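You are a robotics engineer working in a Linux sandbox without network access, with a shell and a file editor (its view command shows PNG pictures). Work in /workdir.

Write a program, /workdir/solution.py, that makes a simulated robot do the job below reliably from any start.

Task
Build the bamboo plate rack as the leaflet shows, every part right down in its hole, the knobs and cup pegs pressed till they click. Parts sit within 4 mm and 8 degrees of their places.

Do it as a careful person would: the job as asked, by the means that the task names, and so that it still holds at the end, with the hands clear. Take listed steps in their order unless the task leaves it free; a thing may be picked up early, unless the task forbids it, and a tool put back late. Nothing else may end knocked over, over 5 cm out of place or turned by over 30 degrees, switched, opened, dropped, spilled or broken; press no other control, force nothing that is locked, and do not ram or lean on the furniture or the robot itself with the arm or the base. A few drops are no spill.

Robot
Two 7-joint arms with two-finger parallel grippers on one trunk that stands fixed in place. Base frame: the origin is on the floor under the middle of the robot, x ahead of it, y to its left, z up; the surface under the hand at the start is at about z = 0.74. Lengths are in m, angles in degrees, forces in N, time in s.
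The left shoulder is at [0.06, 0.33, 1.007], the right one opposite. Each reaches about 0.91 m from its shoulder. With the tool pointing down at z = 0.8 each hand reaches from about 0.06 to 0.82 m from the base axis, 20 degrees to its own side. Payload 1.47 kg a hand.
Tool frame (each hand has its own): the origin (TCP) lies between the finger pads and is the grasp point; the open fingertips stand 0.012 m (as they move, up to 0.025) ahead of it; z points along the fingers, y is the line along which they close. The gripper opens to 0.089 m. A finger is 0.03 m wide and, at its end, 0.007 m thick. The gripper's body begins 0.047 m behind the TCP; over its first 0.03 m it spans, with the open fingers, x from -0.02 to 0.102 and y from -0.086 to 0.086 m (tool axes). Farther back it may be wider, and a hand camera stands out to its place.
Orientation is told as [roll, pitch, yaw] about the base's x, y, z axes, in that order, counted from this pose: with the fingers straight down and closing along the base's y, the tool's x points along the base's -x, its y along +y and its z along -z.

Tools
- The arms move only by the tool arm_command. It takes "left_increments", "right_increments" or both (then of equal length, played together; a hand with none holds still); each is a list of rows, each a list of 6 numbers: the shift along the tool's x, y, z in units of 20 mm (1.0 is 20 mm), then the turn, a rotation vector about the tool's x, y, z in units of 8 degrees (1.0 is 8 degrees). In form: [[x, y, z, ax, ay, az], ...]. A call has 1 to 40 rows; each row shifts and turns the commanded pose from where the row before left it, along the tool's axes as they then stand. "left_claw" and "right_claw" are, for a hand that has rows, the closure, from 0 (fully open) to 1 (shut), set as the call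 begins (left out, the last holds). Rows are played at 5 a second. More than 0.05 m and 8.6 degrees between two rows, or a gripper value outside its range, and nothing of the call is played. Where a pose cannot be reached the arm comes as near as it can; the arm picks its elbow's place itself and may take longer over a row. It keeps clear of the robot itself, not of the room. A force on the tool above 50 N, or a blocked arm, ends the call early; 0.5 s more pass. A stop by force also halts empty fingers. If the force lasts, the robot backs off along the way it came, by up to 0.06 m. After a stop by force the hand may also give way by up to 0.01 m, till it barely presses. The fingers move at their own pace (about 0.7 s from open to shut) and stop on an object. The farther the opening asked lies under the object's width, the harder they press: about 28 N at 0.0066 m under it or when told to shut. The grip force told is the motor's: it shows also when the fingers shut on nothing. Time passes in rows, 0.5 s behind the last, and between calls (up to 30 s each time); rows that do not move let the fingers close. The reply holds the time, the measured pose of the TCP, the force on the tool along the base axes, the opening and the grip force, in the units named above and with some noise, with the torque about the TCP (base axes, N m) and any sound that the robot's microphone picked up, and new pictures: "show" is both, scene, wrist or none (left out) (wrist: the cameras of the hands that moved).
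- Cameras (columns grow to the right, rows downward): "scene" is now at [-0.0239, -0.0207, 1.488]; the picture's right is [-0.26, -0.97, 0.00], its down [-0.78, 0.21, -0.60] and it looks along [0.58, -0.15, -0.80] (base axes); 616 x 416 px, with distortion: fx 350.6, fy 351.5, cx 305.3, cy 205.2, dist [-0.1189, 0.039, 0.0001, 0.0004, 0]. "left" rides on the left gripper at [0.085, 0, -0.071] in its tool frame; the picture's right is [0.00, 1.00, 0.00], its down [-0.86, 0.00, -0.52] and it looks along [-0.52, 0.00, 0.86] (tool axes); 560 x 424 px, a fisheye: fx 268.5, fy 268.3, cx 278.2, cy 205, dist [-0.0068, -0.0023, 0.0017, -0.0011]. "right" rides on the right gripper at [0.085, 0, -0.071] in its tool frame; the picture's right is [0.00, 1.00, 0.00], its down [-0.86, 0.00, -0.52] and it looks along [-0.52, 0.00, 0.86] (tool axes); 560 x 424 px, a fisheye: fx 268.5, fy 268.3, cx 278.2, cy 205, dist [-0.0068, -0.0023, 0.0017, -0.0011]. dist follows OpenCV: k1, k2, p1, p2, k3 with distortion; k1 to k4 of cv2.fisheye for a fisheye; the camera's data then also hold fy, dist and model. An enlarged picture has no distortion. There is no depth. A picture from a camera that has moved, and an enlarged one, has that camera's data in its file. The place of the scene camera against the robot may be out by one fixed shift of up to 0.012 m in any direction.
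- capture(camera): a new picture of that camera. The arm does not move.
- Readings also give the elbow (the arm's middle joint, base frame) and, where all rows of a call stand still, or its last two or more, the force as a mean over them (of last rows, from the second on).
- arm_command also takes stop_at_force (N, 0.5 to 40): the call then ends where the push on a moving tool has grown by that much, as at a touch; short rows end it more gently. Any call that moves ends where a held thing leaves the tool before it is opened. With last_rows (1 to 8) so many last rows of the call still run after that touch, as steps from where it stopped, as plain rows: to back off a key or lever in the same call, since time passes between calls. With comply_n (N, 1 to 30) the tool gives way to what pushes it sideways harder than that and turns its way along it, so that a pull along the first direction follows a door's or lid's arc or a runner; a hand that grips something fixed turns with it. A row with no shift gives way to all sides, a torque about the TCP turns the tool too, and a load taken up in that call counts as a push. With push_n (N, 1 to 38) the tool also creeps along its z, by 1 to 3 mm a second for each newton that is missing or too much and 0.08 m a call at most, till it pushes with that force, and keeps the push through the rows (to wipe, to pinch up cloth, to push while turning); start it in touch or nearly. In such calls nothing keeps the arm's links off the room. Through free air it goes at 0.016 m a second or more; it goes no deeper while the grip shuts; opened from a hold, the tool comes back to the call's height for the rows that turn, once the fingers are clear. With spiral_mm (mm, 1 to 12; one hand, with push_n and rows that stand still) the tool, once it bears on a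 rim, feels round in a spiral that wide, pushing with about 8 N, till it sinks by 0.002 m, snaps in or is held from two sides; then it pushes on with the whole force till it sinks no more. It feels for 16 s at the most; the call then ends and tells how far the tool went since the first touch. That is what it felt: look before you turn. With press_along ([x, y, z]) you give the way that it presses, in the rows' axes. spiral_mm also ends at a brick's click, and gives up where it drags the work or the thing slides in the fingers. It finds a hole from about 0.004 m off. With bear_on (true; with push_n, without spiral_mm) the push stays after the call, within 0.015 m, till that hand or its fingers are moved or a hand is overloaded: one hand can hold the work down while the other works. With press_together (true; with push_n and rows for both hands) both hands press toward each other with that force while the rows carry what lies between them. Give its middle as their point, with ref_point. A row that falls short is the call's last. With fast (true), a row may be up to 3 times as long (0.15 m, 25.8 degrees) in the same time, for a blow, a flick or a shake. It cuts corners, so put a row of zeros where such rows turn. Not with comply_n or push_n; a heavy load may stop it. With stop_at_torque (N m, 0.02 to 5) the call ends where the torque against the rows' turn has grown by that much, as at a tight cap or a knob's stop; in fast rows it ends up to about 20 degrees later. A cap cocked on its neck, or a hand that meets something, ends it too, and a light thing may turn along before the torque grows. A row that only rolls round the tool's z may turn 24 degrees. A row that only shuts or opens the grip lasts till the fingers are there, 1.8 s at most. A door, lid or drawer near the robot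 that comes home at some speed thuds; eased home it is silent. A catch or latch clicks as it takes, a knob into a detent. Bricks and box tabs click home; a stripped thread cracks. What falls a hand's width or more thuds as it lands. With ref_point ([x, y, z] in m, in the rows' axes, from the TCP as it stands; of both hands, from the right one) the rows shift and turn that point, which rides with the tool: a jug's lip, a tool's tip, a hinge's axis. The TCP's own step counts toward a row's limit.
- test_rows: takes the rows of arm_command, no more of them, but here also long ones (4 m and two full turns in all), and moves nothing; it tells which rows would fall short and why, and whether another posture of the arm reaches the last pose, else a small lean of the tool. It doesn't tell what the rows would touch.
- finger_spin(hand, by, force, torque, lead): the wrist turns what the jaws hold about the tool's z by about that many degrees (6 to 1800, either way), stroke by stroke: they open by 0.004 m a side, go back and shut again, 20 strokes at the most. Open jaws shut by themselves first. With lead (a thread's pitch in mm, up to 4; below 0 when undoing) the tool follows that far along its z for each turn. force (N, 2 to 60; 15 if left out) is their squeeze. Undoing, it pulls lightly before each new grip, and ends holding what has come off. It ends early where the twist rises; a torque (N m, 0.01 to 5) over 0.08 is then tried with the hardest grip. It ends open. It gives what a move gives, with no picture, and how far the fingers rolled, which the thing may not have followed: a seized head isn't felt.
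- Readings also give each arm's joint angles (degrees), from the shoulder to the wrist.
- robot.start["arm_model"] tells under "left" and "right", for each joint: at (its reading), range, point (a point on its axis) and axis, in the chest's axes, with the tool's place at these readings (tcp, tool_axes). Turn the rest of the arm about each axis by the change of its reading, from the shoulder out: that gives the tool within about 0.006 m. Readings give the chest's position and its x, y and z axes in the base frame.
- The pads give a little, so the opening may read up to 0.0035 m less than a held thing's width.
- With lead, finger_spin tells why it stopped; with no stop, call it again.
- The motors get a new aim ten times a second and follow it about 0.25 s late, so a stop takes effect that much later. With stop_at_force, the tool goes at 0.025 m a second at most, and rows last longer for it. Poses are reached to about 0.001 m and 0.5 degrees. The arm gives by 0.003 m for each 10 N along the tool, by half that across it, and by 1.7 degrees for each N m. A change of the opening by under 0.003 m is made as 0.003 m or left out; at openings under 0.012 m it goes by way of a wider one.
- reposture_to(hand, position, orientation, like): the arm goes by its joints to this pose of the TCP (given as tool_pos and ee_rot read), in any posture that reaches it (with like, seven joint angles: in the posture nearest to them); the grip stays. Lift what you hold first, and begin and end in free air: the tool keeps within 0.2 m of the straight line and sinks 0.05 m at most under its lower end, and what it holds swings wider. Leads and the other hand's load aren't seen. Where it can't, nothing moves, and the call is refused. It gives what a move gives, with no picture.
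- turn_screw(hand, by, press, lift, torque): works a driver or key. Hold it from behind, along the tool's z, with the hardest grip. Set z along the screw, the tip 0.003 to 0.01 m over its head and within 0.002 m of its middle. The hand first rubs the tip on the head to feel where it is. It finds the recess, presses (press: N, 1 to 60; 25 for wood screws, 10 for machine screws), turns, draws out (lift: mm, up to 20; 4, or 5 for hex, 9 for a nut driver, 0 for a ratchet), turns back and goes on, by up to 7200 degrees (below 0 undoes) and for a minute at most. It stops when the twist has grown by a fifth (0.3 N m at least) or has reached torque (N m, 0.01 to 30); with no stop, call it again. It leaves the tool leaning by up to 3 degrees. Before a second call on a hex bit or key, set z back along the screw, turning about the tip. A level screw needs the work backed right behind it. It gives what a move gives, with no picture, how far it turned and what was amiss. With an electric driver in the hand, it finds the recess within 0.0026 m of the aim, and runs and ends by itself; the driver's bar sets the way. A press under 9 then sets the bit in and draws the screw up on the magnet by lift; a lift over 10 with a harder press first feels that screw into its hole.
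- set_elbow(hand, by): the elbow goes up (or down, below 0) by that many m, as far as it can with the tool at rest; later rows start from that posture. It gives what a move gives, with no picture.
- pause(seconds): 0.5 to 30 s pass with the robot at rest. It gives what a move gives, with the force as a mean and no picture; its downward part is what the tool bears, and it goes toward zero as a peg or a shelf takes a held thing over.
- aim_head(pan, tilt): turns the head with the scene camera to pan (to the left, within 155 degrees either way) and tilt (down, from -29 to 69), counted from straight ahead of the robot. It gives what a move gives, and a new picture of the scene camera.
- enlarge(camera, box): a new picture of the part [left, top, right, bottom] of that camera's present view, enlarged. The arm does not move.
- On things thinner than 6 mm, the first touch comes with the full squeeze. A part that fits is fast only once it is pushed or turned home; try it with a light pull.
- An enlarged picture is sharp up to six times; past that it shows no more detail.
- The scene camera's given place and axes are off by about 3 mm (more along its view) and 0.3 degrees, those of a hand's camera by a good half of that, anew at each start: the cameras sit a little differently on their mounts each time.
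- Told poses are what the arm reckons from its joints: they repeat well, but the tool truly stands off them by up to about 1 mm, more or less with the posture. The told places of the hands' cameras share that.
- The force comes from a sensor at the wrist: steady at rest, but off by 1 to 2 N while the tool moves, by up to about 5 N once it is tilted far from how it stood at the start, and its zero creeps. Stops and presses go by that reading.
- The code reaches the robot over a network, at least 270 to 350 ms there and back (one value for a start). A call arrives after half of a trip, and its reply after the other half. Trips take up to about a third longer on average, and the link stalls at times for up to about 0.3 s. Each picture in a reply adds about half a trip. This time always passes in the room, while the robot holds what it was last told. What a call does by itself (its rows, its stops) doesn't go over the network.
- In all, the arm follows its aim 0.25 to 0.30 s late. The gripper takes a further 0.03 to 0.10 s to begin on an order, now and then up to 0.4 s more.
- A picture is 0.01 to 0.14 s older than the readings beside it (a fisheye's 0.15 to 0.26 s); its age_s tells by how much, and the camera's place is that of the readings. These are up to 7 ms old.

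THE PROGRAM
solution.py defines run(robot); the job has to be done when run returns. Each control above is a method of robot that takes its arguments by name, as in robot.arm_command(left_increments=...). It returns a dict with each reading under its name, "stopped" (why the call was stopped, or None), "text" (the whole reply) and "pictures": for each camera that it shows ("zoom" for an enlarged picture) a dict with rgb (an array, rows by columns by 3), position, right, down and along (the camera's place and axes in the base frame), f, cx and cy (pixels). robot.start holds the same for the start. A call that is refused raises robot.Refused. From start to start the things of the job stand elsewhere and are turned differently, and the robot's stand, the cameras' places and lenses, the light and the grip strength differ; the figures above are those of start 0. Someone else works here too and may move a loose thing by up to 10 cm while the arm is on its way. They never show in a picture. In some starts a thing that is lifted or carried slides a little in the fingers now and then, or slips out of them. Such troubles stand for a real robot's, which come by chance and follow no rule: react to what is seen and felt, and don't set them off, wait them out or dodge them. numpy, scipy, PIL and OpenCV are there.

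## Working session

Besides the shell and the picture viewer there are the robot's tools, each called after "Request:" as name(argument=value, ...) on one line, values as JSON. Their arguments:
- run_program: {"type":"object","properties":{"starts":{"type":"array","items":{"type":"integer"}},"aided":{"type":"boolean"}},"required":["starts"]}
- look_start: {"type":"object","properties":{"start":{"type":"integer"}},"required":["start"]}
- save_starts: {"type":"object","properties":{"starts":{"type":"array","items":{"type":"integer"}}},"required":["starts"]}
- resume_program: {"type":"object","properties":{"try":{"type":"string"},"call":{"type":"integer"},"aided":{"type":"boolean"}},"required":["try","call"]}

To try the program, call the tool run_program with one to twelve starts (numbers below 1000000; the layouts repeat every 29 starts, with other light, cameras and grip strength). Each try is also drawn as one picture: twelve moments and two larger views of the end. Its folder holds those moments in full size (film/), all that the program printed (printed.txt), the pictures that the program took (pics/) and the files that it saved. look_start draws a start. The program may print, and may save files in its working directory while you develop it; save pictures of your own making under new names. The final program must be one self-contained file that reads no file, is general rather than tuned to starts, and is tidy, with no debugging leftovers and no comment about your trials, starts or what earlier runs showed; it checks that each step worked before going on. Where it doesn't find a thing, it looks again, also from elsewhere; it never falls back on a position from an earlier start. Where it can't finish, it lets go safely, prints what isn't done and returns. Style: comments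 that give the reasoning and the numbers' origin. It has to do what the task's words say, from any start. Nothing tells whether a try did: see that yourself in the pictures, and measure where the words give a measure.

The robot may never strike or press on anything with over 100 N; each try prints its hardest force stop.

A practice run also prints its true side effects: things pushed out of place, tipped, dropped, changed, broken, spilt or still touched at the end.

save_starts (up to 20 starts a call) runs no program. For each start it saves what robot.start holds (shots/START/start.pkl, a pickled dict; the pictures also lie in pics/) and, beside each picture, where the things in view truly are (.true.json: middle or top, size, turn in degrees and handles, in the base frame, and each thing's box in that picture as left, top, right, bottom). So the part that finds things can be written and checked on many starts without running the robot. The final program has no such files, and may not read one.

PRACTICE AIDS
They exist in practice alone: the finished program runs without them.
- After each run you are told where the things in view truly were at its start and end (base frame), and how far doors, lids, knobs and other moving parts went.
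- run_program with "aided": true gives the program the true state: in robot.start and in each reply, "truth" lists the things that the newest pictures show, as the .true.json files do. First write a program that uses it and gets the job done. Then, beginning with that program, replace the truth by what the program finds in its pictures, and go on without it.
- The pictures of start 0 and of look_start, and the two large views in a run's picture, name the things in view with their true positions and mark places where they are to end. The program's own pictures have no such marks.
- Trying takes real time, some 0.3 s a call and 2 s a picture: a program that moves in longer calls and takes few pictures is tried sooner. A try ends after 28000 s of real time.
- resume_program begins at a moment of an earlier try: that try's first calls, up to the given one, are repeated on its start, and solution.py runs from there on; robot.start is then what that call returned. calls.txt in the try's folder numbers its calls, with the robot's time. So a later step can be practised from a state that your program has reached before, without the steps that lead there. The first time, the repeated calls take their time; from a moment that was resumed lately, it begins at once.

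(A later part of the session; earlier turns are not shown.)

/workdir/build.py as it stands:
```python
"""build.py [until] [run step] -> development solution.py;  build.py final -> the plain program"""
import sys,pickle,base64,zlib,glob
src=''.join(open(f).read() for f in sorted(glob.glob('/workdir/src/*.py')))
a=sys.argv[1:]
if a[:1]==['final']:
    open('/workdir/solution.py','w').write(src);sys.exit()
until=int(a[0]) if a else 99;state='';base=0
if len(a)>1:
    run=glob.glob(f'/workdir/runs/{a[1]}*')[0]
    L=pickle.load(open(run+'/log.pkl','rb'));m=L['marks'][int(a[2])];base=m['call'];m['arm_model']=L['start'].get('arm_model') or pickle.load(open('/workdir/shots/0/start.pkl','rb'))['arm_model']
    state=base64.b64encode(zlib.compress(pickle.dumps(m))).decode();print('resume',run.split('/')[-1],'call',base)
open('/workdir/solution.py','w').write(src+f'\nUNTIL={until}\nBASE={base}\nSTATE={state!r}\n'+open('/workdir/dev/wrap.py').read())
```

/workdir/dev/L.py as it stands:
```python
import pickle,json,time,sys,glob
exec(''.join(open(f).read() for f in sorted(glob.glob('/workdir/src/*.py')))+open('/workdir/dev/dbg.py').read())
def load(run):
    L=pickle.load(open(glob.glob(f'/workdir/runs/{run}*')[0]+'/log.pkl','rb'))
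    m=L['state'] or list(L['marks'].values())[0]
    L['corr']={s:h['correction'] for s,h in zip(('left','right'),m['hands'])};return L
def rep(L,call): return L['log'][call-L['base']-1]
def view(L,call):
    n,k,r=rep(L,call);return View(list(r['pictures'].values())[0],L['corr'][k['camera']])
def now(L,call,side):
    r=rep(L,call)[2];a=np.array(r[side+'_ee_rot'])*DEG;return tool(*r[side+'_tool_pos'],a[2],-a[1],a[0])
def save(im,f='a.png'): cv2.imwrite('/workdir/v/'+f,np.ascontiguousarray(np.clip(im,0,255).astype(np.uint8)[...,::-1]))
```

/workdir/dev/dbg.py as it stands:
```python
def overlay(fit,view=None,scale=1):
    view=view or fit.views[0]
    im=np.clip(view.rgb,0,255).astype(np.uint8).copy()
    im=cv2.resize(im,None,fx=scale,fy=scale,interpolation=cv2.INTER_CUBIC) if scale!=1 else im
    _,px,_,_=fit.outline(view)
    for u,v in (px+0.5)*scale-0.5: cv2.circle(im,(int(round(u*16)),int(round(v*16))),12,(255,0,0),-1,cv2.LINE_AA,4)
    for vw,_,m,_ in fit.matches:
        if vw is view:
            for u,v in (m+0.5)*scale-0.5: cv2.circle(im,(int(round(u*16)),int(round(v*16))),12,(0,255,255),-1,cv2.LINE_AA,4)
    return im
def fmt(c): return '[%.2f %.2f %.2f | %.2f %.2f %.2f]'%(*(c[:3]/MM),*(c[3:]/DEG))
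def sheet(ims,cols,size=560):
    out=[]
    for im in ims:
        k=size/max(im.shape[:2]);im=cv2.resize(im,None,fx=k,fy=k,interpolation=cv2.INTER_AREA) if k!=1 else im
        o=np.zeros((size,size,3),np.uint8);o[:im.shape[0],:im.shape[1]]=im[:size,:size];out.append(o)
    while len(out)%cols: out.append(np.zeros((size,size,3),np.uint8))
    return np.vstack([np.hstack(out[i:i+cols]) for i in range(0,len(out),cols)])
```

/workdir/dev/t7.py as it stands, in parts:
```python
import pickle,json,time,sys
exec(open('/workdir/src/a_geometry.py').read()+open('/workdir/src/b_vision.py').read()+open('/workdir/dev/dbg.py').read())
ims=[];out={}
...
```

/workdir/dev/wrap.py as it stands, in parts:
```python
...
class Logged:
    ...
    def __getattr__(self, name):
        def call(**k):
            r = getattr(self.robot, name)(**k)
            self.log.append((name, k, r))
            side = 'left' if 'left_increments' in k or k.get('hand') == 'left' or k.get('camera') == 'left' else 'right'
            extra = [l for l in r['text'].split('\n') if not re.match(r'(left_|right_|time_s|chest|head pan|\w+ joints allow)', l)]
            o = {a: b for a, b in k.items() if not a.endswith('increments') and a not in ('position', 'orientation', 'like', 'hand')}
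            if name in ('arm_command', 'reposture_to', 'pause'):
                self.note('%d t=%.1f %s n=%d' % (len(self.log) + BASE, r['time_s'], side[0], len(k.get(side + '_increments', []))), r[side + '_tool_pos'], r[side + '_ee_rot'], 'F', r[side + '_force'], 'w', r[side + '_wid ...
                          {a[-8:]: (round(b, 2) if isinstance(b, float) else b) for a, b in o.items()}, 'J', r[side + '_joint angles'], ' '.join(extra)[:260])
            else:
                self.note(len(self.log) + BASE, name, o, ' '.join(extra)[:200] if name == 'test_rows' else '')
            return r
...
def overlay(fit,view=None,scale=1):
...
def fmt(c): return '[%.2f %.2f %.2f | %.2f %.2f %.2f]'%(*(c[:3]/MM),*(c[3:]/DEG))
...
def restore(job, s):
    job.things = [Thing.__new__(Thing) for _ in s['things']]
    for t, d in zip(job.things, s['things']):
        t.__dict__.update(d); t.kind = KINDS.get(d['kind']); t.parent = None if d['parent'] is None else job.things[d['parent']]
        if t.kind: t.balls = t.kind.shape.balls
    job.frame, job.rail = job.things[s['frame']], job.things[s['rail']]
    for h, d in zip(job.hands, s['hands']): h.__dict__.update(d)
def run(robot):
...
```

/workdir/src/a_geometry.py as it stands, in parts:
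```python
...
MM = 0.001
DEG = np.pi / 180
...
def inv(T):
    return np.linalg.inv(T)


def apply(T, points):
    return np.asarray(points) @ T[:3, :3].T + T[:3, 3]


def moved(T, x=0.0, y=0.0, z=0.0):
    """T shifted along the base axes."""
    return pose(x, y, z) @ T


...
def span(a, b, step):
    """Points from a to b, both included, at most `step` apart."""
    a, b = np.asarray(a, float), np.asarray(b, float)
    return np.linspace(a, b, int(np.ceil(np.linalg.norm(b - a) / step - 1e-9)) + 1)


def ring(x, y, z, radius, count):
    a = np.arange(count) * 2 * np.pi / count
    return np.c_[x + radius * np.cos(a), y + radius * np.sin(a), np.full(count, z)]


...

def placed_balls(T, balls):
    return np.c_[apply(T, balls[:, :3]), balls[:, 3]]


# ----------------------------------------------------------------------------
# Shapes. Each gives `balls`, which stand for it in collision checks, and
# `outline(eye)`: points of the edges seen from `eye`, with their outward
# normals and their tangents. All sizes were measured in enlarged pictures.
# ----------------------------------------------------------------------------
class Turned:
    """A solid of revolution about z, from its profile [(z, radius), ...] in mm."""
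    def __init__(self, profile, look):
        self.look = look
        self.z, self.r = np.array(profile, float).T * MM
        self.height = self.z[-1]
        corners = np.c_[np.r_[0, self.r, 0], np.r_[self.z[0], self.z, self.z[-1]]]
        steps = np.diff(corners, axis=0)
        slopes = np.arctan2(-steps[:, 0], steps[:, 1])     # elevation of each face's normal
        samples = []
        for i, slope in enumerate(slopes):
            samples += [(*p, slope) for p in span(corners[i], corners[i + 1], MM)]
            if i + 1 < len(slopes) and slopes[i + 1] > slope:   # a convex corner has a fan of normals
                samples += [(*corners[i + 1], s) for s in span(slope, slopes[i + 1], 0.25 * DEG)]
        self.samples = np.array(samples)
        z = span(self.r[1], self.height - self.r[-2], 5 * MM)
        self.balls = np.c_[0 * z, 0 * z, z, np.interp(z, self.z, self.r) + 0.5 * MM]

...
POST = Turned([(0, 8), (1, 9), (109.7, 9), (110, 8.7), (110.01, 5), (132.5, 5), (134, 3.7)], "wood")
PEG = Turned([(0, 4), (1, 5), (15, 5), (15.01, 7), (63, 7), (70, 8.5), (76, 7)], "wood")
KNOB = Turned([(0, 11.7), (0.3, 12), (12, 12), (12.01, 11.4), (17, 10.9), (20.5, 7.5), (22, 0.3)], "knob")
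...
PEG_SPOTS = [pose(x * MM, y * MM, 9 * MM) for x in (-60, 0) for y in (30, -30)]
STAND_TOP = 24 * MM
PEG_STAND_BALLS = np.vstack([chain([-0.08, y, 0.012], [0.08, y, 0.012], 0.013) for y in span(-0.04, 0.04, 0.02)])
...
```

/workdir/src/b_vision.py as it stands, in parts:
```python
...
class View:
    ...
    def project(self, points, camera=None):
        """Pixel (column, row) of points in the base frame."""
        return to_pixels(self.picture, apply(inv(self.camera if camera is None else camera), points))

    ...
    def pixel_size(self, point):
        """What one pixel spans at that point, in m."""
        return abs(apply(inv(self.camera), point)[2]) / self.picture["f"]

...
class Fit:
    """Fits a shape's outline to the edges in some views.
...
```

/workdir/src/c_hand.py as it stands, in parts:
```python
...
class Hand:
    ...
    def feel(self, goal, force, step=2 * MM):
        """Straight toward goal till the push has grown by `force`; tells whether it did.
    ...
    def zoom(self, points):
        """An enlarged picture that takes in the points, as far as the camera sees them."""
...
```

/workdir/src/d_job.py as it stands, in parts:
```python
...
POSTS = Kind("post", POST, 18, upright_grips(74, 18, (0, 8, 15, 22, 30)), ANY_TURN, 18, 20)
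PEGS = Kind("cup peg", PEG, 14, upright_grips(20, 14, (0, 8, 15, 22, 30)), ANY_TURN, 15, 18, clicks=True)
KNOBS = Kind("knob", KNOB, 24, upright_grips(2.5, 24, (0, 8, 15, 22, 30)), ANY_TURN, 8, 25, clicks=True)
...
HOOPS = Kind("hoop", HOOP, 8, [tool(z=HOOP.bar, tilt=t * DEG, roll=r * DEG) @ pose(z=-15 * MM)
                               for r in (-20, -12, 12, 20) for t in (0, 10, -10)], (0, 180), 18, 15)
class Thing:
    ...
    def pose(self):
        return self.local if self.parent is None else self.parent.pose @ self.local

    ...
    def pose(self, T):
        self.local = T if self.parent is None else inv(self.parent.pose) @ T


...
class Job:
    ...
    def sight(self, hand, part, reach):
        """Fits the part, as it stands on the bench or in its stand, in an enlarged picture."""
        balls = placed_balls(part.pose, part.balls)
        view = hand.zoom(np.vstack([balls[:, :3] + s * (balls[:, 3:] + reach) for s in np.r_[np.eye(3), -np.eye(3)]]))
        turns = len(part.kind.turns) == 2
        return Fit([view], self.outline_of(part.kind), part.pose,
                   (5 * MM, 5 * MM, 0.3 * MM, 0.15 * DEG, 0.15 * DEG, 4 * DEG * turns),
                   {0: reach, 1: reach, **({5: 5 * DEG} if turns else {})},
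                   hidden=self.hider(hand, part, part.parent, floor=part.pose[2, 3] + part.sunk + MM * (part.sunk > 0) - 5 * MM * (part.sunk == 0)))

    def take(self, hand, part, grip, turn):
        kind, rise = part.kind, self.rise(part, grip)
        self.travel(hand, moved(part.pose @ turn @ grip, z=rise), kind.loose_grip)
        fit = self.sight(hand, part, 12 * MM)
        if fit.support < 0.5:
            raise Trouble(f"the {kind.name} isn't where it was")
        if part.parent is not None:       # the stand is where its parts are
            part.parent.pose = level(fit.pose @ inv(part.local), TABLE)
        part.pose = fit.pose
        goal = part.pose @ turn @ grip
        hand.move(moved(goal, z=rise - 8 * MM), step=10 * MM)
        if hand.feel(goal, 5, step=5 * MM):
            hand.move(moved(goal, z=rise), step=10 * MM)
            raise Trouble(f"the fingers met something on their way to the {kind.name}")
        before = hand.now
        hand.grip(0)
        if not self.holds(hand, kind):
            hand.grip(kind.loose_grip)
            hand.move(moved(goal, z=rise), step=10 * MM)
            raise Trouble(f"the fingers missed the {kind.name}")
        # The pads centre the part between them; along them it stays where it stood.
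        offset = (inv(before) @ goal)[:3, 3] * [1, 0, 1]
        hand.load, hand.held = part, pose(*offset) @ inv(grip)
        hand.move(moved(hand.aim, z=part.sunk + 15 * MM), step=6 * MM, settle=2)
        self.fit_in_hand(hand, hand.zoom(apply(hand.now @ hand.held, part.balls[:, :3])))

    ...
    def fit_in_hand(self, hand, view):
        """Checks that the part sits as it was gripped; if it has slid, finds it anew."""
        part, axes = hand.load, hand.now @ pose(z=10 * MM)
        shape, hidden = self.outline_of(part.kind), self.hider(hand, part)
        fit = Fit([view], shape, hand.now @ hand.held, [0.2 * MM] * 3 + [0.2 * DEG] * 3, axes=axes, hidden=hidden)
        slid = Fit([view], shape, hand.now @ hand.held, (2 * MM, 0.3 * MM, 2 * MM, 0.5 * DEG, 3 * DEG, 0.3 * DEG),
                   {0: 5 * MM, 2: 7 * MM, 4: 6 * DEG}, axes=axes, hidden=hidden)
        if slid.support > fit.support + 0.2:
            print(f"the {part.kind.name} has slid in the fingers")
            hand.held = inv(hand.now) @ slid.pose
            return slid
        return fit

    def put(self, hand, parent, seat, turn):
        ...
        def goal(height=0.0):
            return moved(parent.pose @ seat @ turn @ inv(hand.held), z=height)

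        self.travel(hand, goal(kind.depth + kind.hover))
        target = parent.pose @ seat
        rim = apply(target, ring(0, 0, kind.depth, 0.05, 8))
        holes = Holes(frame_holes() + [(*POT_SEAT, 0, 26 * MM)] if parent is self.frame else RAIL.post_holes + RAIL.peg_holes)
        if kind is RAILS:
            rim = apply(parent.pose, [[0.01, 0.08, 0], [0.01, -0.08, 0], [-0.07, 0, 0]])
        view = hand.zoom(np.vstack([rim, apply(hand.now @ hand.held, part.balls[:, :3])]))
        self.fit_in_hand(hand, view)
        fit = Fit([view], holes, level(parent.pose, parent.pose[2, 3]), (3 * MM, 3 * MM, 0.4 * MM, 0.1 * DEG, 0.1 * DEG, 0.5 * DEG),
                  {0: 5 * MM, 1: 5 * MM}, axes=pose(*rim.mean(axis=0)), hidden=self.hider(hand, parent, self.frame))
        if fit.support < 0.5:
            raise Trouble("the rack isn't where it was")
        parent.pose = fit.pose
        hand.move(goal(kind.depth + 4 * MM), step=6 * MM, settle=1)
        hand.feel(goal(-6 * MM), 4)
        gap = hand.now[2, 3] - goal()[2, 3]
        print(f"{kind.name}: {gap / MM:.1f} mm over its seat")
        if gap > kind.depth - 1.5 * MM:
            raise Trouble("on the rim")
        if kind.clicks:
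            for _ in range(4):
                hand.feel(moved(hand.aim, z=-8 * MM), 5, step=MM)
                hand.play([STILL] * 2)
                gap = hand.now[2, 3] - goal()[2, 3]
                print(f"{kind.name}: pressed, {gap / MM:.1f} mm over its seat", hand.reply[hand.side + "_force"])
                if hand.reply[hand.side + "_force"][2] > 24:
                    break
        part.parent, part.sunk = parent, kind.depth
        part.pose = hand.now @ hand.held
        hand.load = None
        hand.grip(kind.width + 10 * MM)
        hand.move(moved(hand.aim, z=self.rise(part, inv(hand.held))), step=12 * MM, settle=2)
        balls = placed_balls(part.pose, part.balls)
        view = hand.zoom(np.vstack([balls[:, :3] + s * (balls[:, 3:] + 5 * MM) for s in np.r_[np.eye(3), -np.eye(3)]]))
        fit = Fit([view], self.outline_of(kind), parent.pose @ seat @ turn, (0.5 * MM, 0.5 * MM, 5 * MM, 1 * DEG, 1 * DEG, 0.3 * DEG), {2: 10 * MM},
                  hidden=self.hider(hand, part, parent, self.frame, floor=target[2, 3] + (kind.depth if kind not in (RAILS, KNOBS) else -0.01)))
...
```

View /workdir/v/a.png

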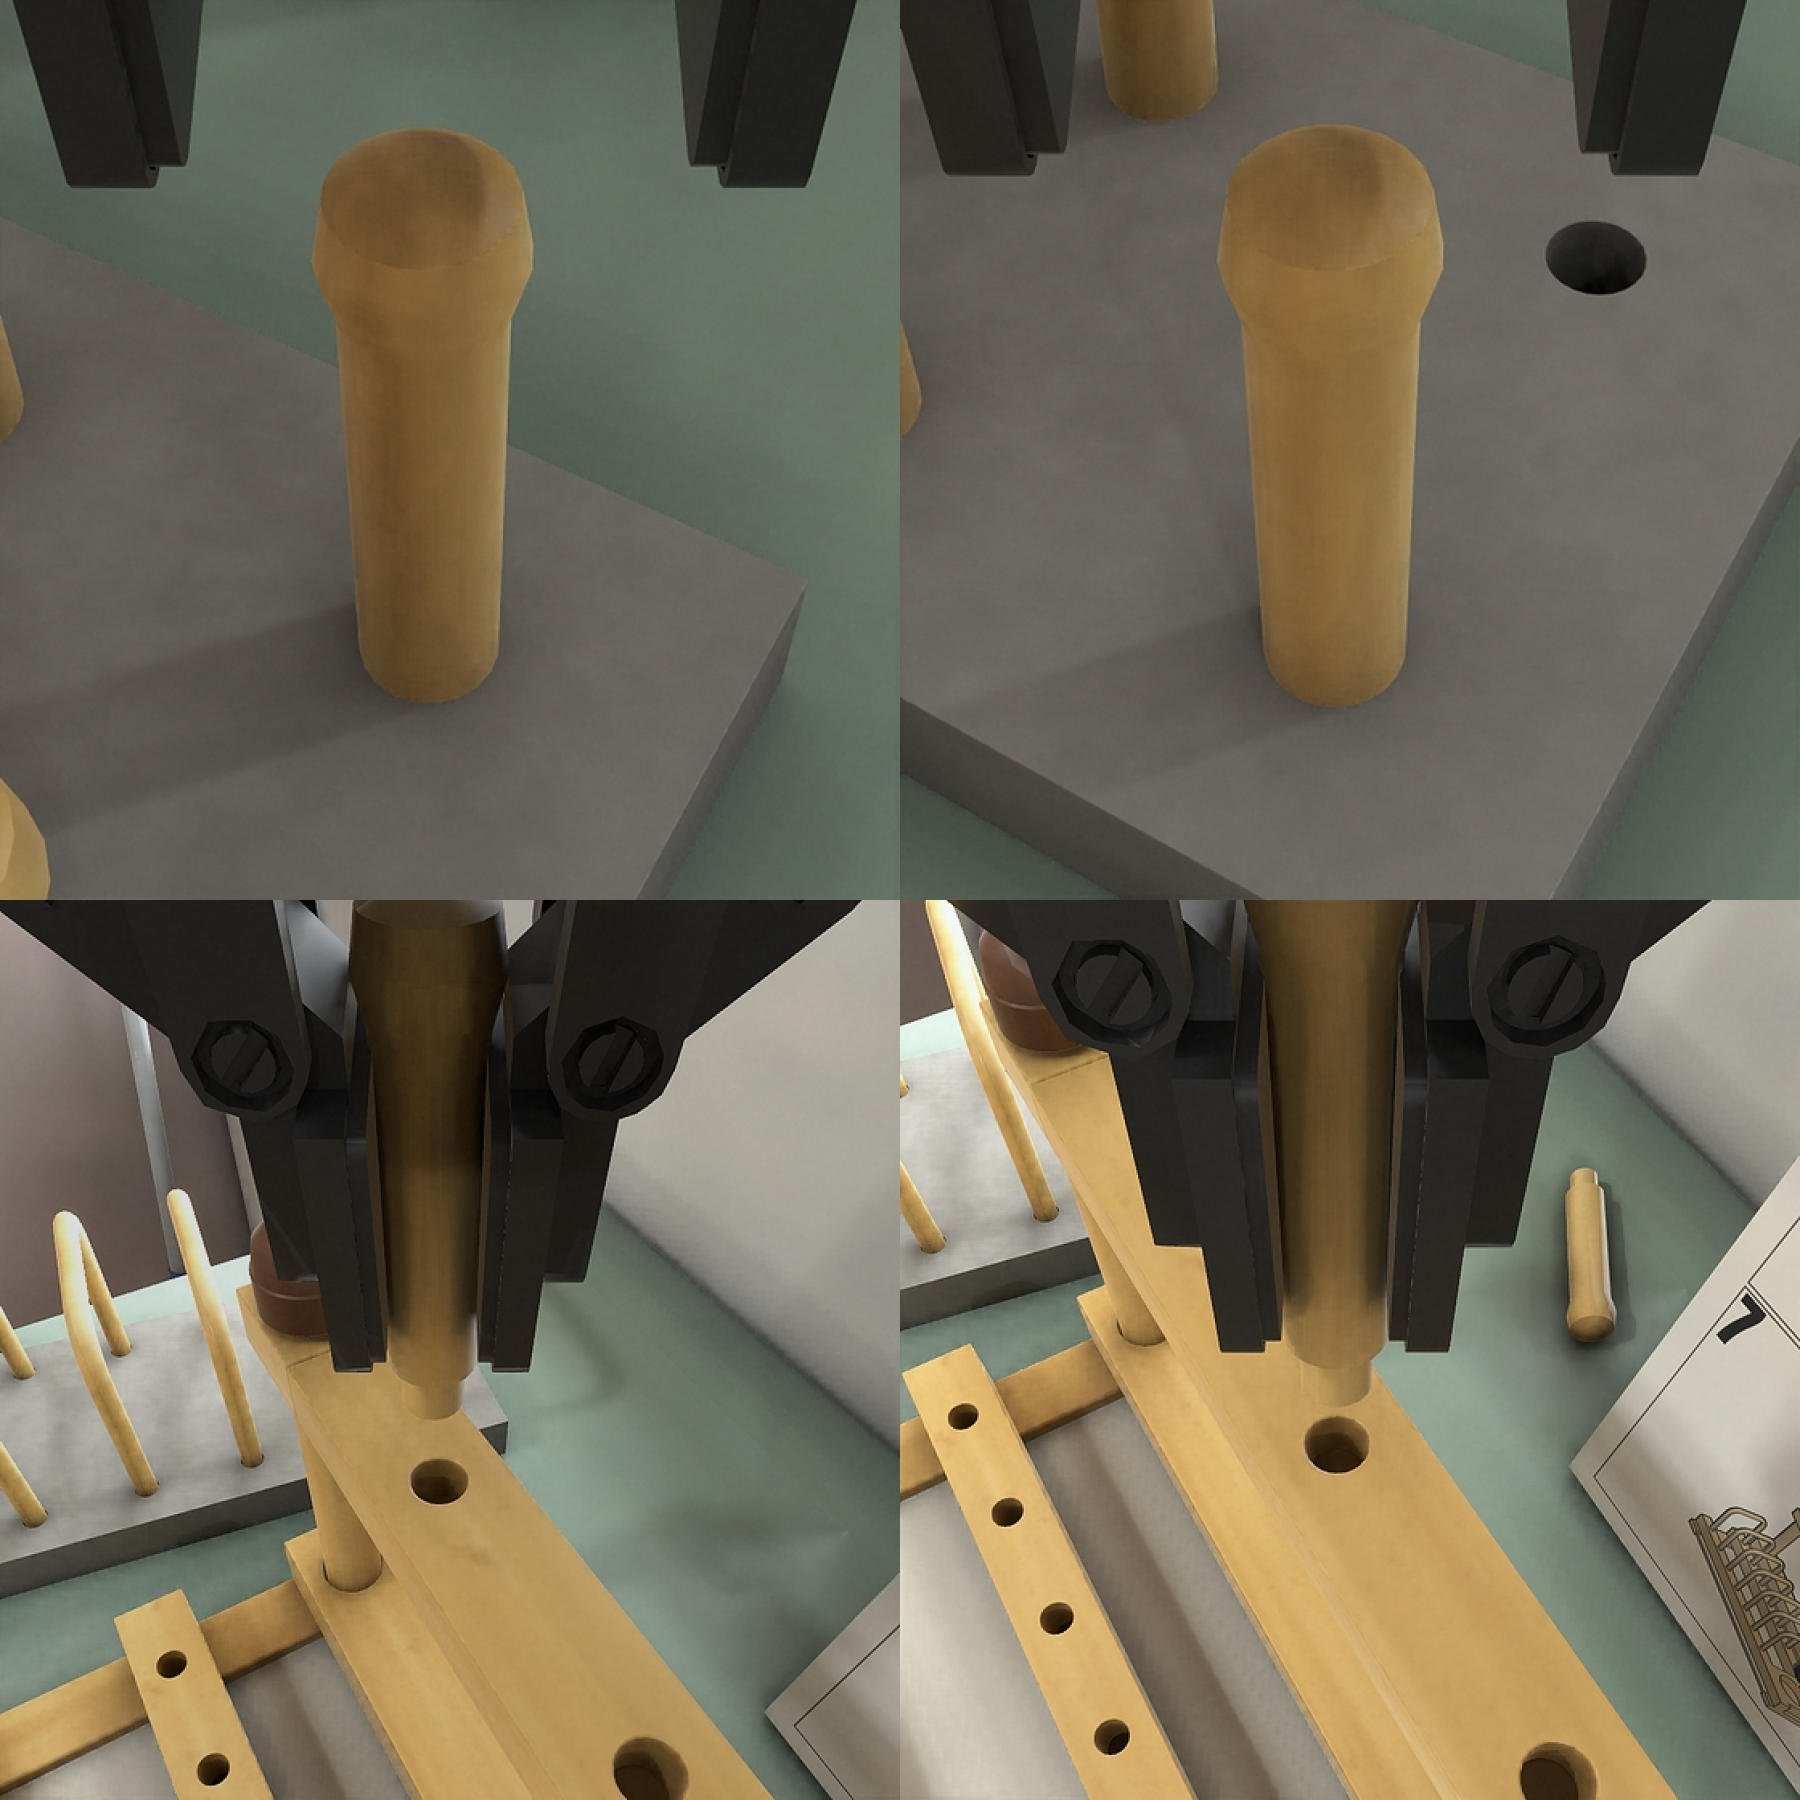

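```bash
cd /workdir && cat > dev/t9.py <<'P'
exec(open('/workdir/dev/L.py').read())
L=load('010')
ims=[]
for s in (9,10,11,12,13,15):
  o=[]
  for c,xy in ((130,(0.48,-0.415)),(157,(0.48,-0.355))):
    v=view(L,c)
    sh=Turned([(s,6.9),(s+.01, 7), (63, 7), (70, 8.5), (76, 7)],'wood')
    f=Fit([v],sh,pose(*xy,.749),(3*MM,3*MM,1*MM,.1*DEG,.1*DEG,0),{0:4*MM,1:4*MM})
    o.append(fmt(f.change)+' %.2f %.2f'%(f.support,f.swell/MM))
    if s==11: ims.append(overlay(f)[::-1,::-1])
  print(s,o)
# lying peg
v=view(L,166)
def ray(v,u,w,z):
    p=v.picture;d=v.camera[:3,:3]@[(u-p['cx'])/p['f'],(w-p['cy'])/p['f'],1];e=v.camera[:3,3];return e+d*(z-e[2])/d[2]
n=v.rgb.shape[0];k=n/900
a=ray(v,n-1-(1584-900)*k,n-1-(1172-900)*k,.747);b=ray(v,n-1-(1591-900)*k,n-1-(1330-900)*k,.748)
print(a,b,np.linalg.norm(a-b))
for s in (9,10,11,12,13,15):
    sh=Turned([(0,4.5),(.5,5),(s,5),(s+.01, 7), (63, 7), (70, 8.5), (76, 7)],'wood')
    T=pose(*a,np.arctan2(*(b-a)[1::-1]),np.pi/2-1.5*DEG)
    f=Fit([v],sh,T,(3*MM,3*MM,.3*MM,.3*DEG,.3*DEG,4*DEG),{0:4*MM,1:4*MM,5:4*DEG})
    print(s,fmt(f.change)+' %.2f %.2f'%(f.support,f.swell/MM))
    if s==11:
        im=overlay(f,scale=4);c=(v.project((a+b)/2)*4).astype(int);ims.append(im[c[1]-350:c[1]+350,c[0]-350:c[0]+350][::-1,::-1])
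save(sheet(ims,3,640))
P
python3 dev/t9.py
```

```text
9 ['[-0.83 1.32 -0.30 | 0.01 -0.00 0.00] 0.78 -0.12', '[-0.62 1.18 -0.40 | 0.00 0.00 0.00] 0.78 -0.14']
10 ['[2.50 -4.22 -6.26 | -0.19 -0.12 0.00] 0.91 0.28', '[2.60 -4.28 -6.34 | -0.21 -0.11 0.00] 0.93 0.27']
11 ['[1.75 -2.99 -4.95 | -0.17 -0.09 -0.00] 0.94 0.20', '[1.91 -3.12 -5.08 | -0.17 -0.09 0.00] 0.96 0.19']
12 ['[1.03 -1.79 -3.67 | -0.12 -0.07 0.00] 0.95 0.11', '[1.20 -1.92 -3.78 | -0.14 -0.06 -0.00] 0.96 0.10']
13 ['[0.28 -0.55 -2.32 | -0.08 -0.05 0.00] 0.97 0.02', '[0.48 -0.71 -2.46 | -0.09 -0.03 -0.00] 0.96 0.02']
15 ['[-1.27 2.02 0.46 | 0.03 0.02 -0.00] 0.99 -0.18', '[-1.01 1.80 0.29 | 0.02 0.03 -0.00] 0.99 -0.18']
[0.74567559 0.0592618  0.747     ] [ 0.70365911 -0.00195074  0.748     ] 0.07425200177696152
9 [-1.48 -1.27 -0.07 | -0.12 0.08 0.29] 0.80 -0.14
10 [-1.48 -1.22 -0.06 | -0.11 0.07 0.33] 0.80 -0.14
11 [-1.42 -1.16 -0.06 | -0.11 0.07 0.30] 0.83 -0.12
12 [-1.42 -1.19 -0.06 | -0.12 0.08 0.27] 0.76 -0.12
13 [-1.45 -1.20 -0.06 | -0.09 0.06 0.31] 0.77 -0.12
15 [-1.37 -1.17 -0.06 | -0.10 0.07 0.24] 0.76 -0.11
```

View /workdir/v/a.png

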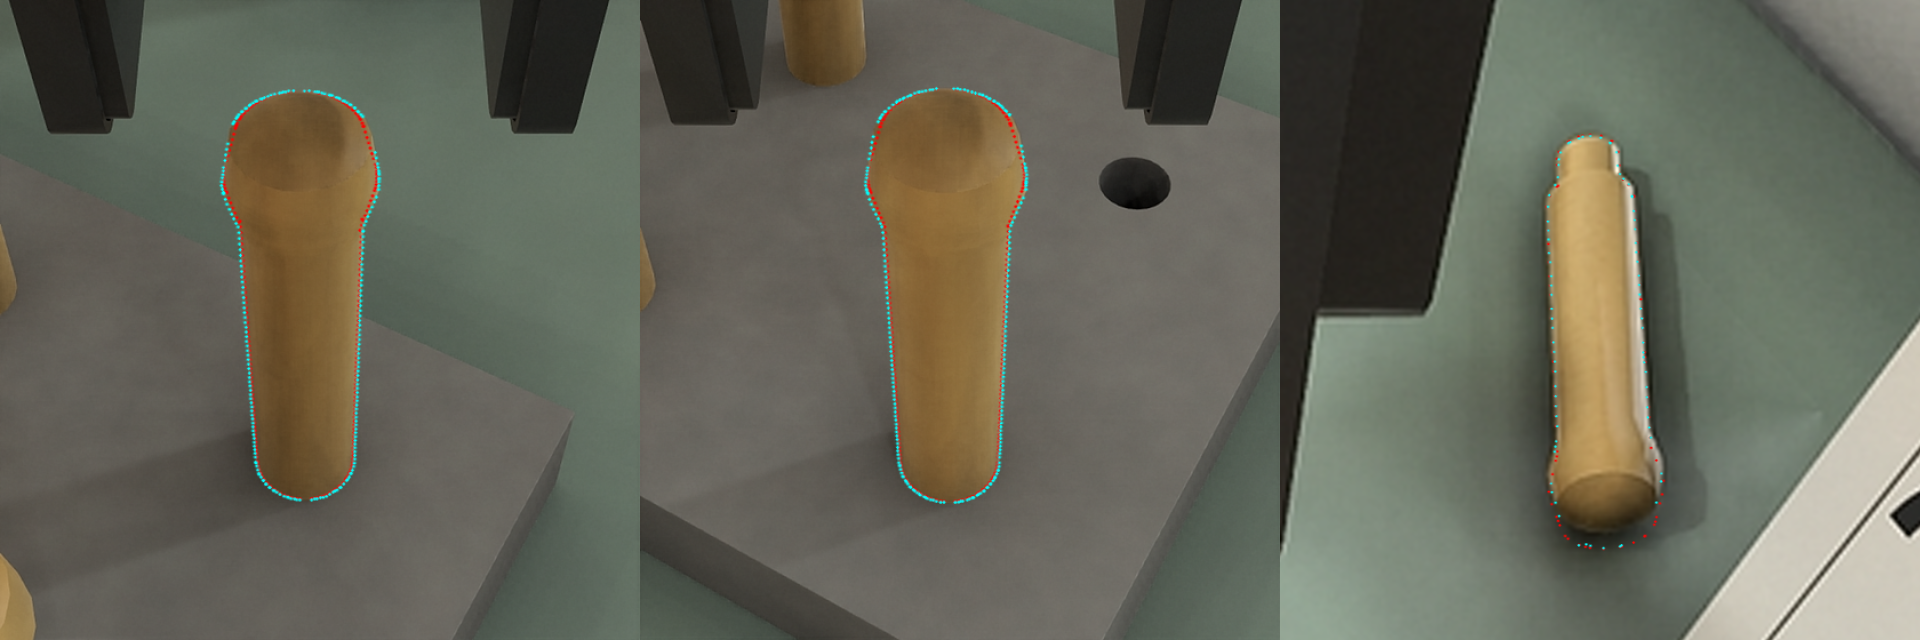

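```bash
cd /workdir && cat > dev/t9.py <<'P'
exec(open('/workdir/dev/L.py').read())
L=load('010')
ims=[]
def rings(v,T,prof,im,sc=1):
    for z,r in prof:
        px=v.project(apply(T,ring(0,0,z*MM,r*MM,72)))
        for u,w in (px+.5)*sc-.5: cv2.circle(im,(int(u*16),int(w*16)),12,(255,0,0),-1,cv2.LINE_AA,4)
prof=[(0,4),(1,5),(11,5),(11.01, 7), (60, 7), (67, 8.5), (73, 7),(76,.3)]
prof=eval(sys.argv[1]) if sys.argv[1:] else prof
sh=Turned(prof,'wood')
for c,xy in ((130,(0.48,-0.415)),(157,(0.48,-0.355))):
    v=view(L,c)
    f=Fit([v],sh,pose(*xy,.749),(3*MM,3*MM,.3*MM,.1*DEG,.1*DEG,0),{0:4*MM,1:4*MM},hidden=lambda e,p:p[:,2]<.7599)
    print(fmt(f.change)+' %.2f %.2f'%(f.support,f.swell/MM))
    im=cv2.resize(v.rgb.astype(np.uint8),None,fx=2,fy=2,interpolation=cv2.INTER_CUBIC);rings(v,f.pose,prof[3:],im,2);n=im.shape[0];ims.append(im[::-1,::-1][n//12:n*5//6,n//8:n*7//8])
    if c==130: P=f.pose
held=inv(now(L,133,'right'))@P
v=view(L,140);T=now(L,139,'right')@held
f=Fit([v],sh,T,(1*MM,1*MM,.3*MM,.1*DEG,.1*DEG,0),hidden=lambda e,p:p[:,2]>T[2,3]+.014)
print(fmt(f.change)+' %.2f %.2f'%(f.support,f.swell/MM))
im=cv2.resize(v.rgb.astype(np.uint8),None,fx=2,fy=2,interpolation=cv2.INTER_CUBIC);rings(v,T,prof,im,2);n=im.shape[0];ims.append(im[::-1,::-1][:n*2//3,n//6:n*5//6])
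save(sheet(ims,3,660))
P
python3 dev/t9.py
```

```text
[0.26 -0.49 0.42 | 0.09 0.04 0.00] 0.96 0.06
[0.41 -0.57 0.38 | 0.07 0.05 0.00] 0.96 0.04
[-0.28 -0.48 -0.06 | 0.01 0.01 -0.00] 0.72 -0.08
```

View /workdir/v/a.png

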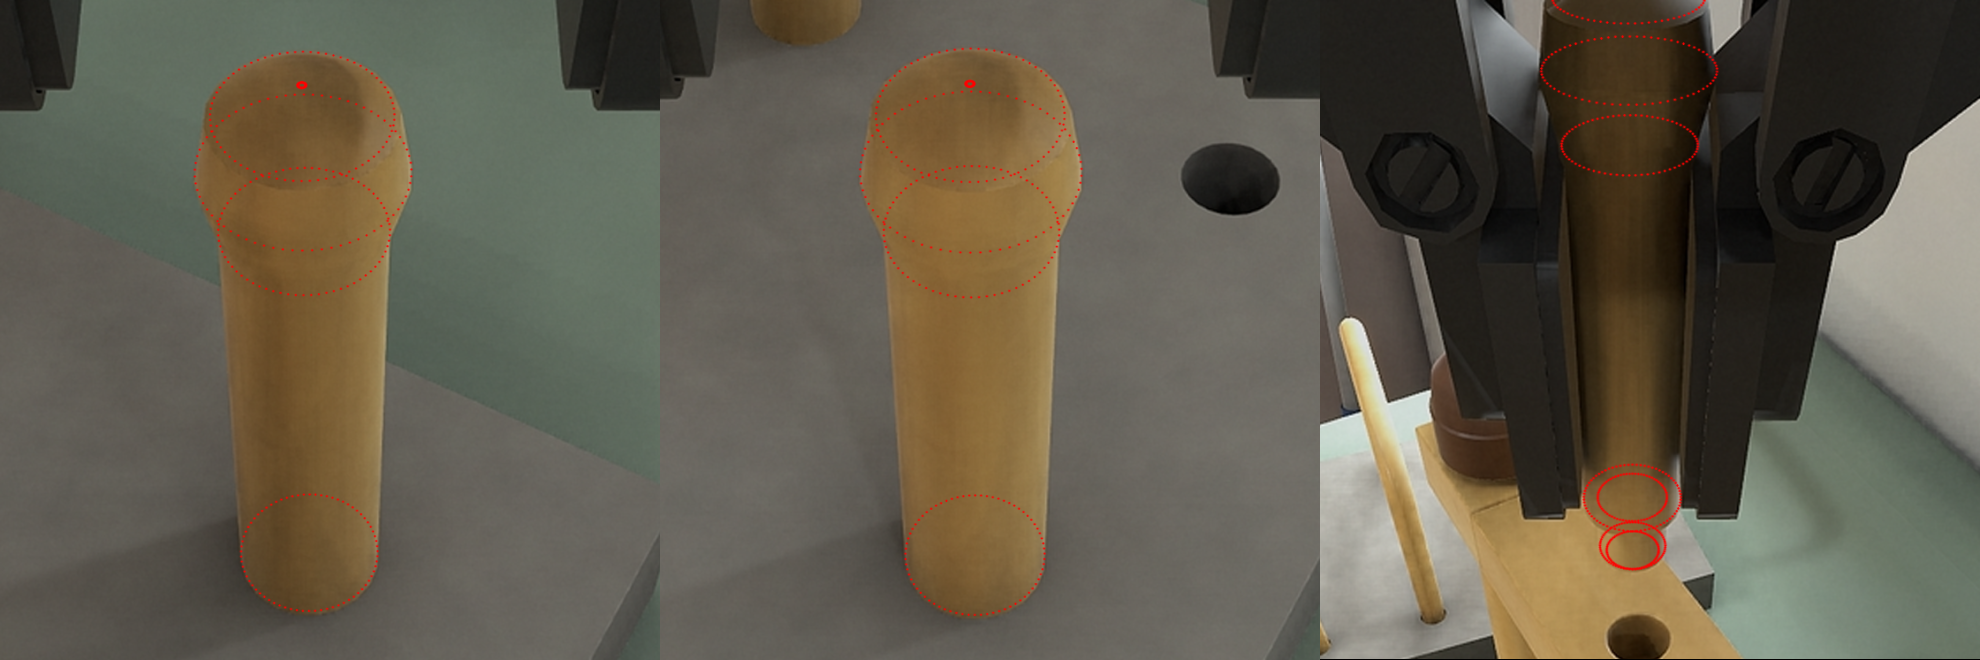

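```bash
cd /workdir && cat > dev/t10.py <<'P'
exec(open('/workdir/dev/L.py').read())
L=load('010')
V=[(view(L,130),(0.48,-0.415)),(view(L,157),(0.48,-0.355))]
def cost(x,show=False):
    s,z1,z2,r2,z3,r3=x
    sh=Turned([(0,4),(1,5),(s,5),(s+.01, 7), (z1, 7), (z2, r2), (z3, r3),(76,.3)],'wood');c=0
    for v,xy in V:
        f=Fit([v],sh,pose(xy[0]+.0003,xy[1]-.0003,.749),(.5*MM,.5*MM,.1*MM,.1*DEG,.1*DEG,0),hidden=lambda e,p:p[:,2]<.749+s*MM-1e-4)
        _,p,px,ac=f.matches[0];e=((v.project(apply(f.pose,p))-px)*ac).sum(1)*v.pixel_size(f.pose[:3,3]+[0,0,.05])/MM+f.swell/MM
        c+=np.abs(e).mean()*f.support+.4*(1-f.support)+.1*abs(f.swell/MM+.12)+.01*np.linalg.norm(f.change[:2])/MM
        if show: print(fmt(f.change),f.support,f.swell/MM,np.abs(e).mean())
    return c
x=np.array([12,62,68,8.5,73,7.3]);b=cost(x)
for st in (1,.5,.5,.25):
    for k in range(6):
        for d in (1,-1):
            y=x.copy();y[k]+=d*st*(.3 if k in(3,5) else 1);c=cost(y)
            if c<b: x,b=y,c
    print(x,b)
cost(x,True)
P
python3 dev/t10.py
```

```text
[11.  61.  67.   8.5 73.   7.6] 0.08391739958281777
[11.  61.  67.   8.5 73.   7.6] 0.08391739958281777
[11.  61.  67.   8.5 73.   7.6] 0.08391739958281777
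[11.    60.75  67.     8.5   73.     7.525] 0.07912675975299657
[-0.07 -0.14 0.02 | 0.05 0.00 0.00] 1.0 0.018118688830182746 0.02588431596922217
[0.07 -0.19 0.01 | 0.02 0.01 0.00] 1.0 -0.0002585060676750097 0.0238265859997107
```

```bash
cd /workdir && python3 - <<'P'
g=open('src/a_geometry.py').read()
g=g.replace('PEG = Turned([(0, 4), (1, 5), (15, 5), (15.01, 7), (63, 7), (70, 8.5), (76, 7)], "wood")','PEG = Turned([(0, 4), (1, 5), (11, 5), (11.01, 7), (61, 7), (67, 8.5), (73, 7.5), (76, 0.3)], "wood")')
g=g.replace('STAND_TOP = 24 * MM','STAND_TOP = 20 * MM')
g=g.replace('''def placed_balls(T, balls):
    return np.c_[apply(T, balls[:, :3]), balls[:, 3]]
''','''def placed_balls(T, balls):
    return np.c_[apply(T, balls[:, :3]), balls[:, 3]]


def extent(T, balls, margin):
    """Points that enclose the balls at pose T."""
    return np.vstack([apply(T, balls[:, :3]) + way * (balls[:, 3:] + margin) for way in np.r_[np.eye(3), -np.eye(3)]])
''')
g=g.replace("z = span(self.r[1], self.height - self.r[-2], 5 * MM)","z = span(self.r[1], self.height - self.r[-2], 5 * MM)")
open('src/a_geometry.py','w').write(g)
j=open('src/d_job.py').read()
j=j.replace("ANY_TURN, 15, 18, clicks=True)","ANY_TURN, 11, 18, clicks=True)")
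j=j.replace('''        balls = placed_balls(part.pose, part.balls)
        view = hand.zoom(np.vstack([balls[:, :3] + s * (balls[:, 3:] + reach) for s in np.r_[np.eye(3), -np.eye(3)]]))
''','''        view = hand.zoom(extent(part.pose, part.balls, reach))
''')
j=j.replace('''        balls = placed_balls(part.pose, part.balls)
        view = hand.zoom(np.vstack([balls[:, :3] + s * (balls[:, 3:] + 5 * MM) for s in np.r_[np.eye(3), -np.eye(3)]]))
''','''        view = hand.zoom(extent(part.pose, part.balls, 5 * MM))
''')
j=j.replace("hand.zoom(apply(hand.now @ hand.held, part.balls[:, :3]))","hand.zoom(extent(hand.now @ hand.held, part.balls, 4 * MM))")
j=j.replace("np.vstack([rim, apply(hand.now @ hand.held, part.balls[:, :3])])","np.vstack([rim, extent(hand.now @ hand.held, part.balls, 4 * MM)])")
j=j.replace("floor=part.pose[2, 3] + part.sunk + MM * (part.sunk > 0) - 5 * MM * (part.sunk == 0)","floor=part.pose[2, 3] + part.sunk - 0.5 * MM")
j=j.replace('''            print(f"the {part.kind.name} has slid in the fingers")
            hand.held = inv(hand.now) @ slid.pose
            return slid
''','''            print(f"the {part.kind.name} has slid in the fingers")
''')
a=j.index("            for _ in range(4):\n                hand.feel(moved(hand.aim, z=-8");b=j.index("        part.parent, part.sunk = parent")
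j=j[:a]+'''            for force in (10, 16, 22, 30):
                hand.feel(moved(hand.aim, z=-20 * MM), force, step=MM)
                gap = hand.now[2, 3] - goal()[2, 3]
                print(f"{kind.name}: pressed {force}, {gap / MM:.1f} mm over its seat", "click" in hand.reply["text"])
                if "click" in hand.reply["text"]:
                    break
'''+j[b:]
open('src/d_job.py','w').write(j)
w=open('dev/wrap.py').read()
w=w.replace("        if t.kind: t.balls = t.kind.shape.balls\n","        if t.kind: t.balls = t.kind.shape.balls\n        if t.kind in (PEGS, HOOPS) and not t.seated: t.sunk = STAND_TOP - t.local[2, 3]\n")
w=w.replace("' '.join(extra)[:260]","re.sub(r'the force on the tool changed.*?got', '', ' '.join(extra))[:260]")
open('dev/wrap.py','w').write(w)
P
sed -n 1,3p runs/010*/calls.txt; sed -n 72,75p runs/010*/calls.txt | cut -c1-200; python3 build.py 99 010 3
```

```text
1 2.5 s reposture_to
2 9.4 s reposture_to
3 12.1 s arm_command
72 158.8 s arm_command
73 159.1 s enlarge
74 168.3 s reposture_to
75 170.2 s arm_command
resume 010_start0 call 73
```

Request:
resume_program(try="010_start0", call=73, aided=true)

```text
start 0: the program ran to its end; ended at 327 s after 67 calls; force stops 0; side effects: none; picture: runs/011_start0/film.png
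truly, at the start (base frame, m): plate rack frame middle [0.498, -0.094, 0.758], turned -89.0 degrees; plate hoop middle [0.406, 0.193, 0.791], turned -9.0 degrees; plate hoop middle [0.446, 0.187, 0.791], turned -9.0 degrees; plate hoop middle [0.485, 0.181, 0.791], turned -9.0 degrees; plate hoop middle [0.525, 0.175, 0.791], turned -9.0 degrees; plate hoop middle [0.564, 0.169, 0.791], turned -9.0 degrees; plate hoop middle [0.604, 0.162, 0.791], turned -9.0 degrees; plate hoop middle [0.643, 0.156, 0.791], turned -9.0 degrees; cup rail middle [0.356, -0.116, 0.748], turned -82.0 degrees; rack post middle [0.6, -0.355, 0.813], turned -90.0 degrees; rack post middle [0.6, -0.415, 0.813], turned -90.0 degrees; spoon pot middle [0.54, -0.565, 0.782], turned 54.0 degrees; post knob middle [0.416, -0.416, 0.751], turned -123.0 degrees; post knob middle [0.365, -0.354, 0.751], turned -4.0 degrees; cup peg middle [0.54, -0.355, 0.787], turned -90.0 degrees; cup peg middle [0.54, -0.415, 0.787], turned -90.0 degrees
truly, at the end (base frame, m): plate rack frame middle [0.498, -0.094, 0.758], turned -89.0 degrees; plate hoop middle [0.406, 0.193, 0.791], turned -9.0 degrees; plate hoop middle [0.446, 0.187, 0.791], turned -9.0 degrees; plate hoop middle [0.485, 0.181, 0.791], turned -9.0 degrees; plate hoop middle [0.525, 0.175, 0.791], turned -9.0 degrees; plate hoop middle [0.564, 0.169, 0.791], turned -9.0 degrees; plate hoop middle [0.604, 0.162, 0.791], turned -9.0 degrees; plate hoop middle [0.643, 0.156, 0.791], turned -9.0 degrees; cup rail middle [0.57, -0.092, 0.876], turned -89.0 degrees; rack post middle [0.568, 0.057, 0.825], turned -45.0 degrees; rack post middle [0.571, -0.243, 0.825], turned 1.0 degrees; spoon pot middle [0.54, -0.565, 0.782], turned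 54.0 degrees; post knob middle [0.571, -0.243, 0.895], turned -91.0 degrees; post knob middle [0.568, 0.057, 0.895], turned 26.0 degrees; cup peg middle [0.54, -0.355, 0.787], turned -90.0 degrees; cup peg middle [0.54, -0.415, 0.787], turned -90.0 degrees
knob: 0.7 mm over its seat
knob: pressed 10, 0.7 mm over its seat False
knob: pressed 16, -1.3 mm over its seat False
knob: pressed 22, -1.3 mm over its seat False
knob: pressed 30, -1.9 mm over its seat False
knob: 1.1 mm over its seat
knob: pressed 10, 1.0 mm over its seat False
knob: pressed 16, -1.2 mm over its seat False
knob: pressed 22, -1.3 mm over its seat False
knob: pressed 30, -1.7 mm over its seat False
cup peg: 8.0 mm over its seat
cup peg: pressed 10, 4.1 mm over its seat False
cup peg: pressed 16, -0.2 mm over its seat False
cup peg: pressed 22, 0.2 mm over its seat False
cup peg: pressed 30, -0.3 mm over its seat False
Traceback (most recent call last):
  File "solution.py", line 1247, in run
    DEV(job, R, state, marks)
    ~~~^^^^^^^^^^^^^^^^^^^^^^
  File "solution.py", line 1262, in DEV
    job.step(*step)
    ~~~~~~~~^^^^^^^
  File "solution.py", line 1157, in step
    self.put(hand, parent, seat, seat_turn)
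    ~~~~~~~~^^^^^^^^^^^^^^^^^^^^^^^^^^^^^^^
  File "solution.py", line 1129, in put
    hand.move(moved(hand.aim, z=self.rise(part, inv(hand.held))), step=12 * MM, settle=2)
    ~~~~~~~~~^^^^^^^^^^^^^^^^^^^^^^^^^^^^^^^^^^^^^^^^^^^^^^^^^^^^^^^^^^^^^^^^^^^^^^^^^^^^
  File "solution.py", line 725, in move
    self.arrive(goals[-1], 0.25 * (settle > 0))
    ~~~~~~~~~~~^^^^^^^^^^^^^^^^^^^^^^^^^^^^^^^^
  File "solution.py", line 1242, in logged_move
    move(self, *g, **k)
    ~~~~^^^^^^^^^^^^^^^
  File "solution.py", line 719, in arrive
    raise Trouble(f"the {self.side} hand fell short of its goal ({self.reply['stopped']})")
<run_path>.Trouble: the right hand fell short of its goal (None)
```

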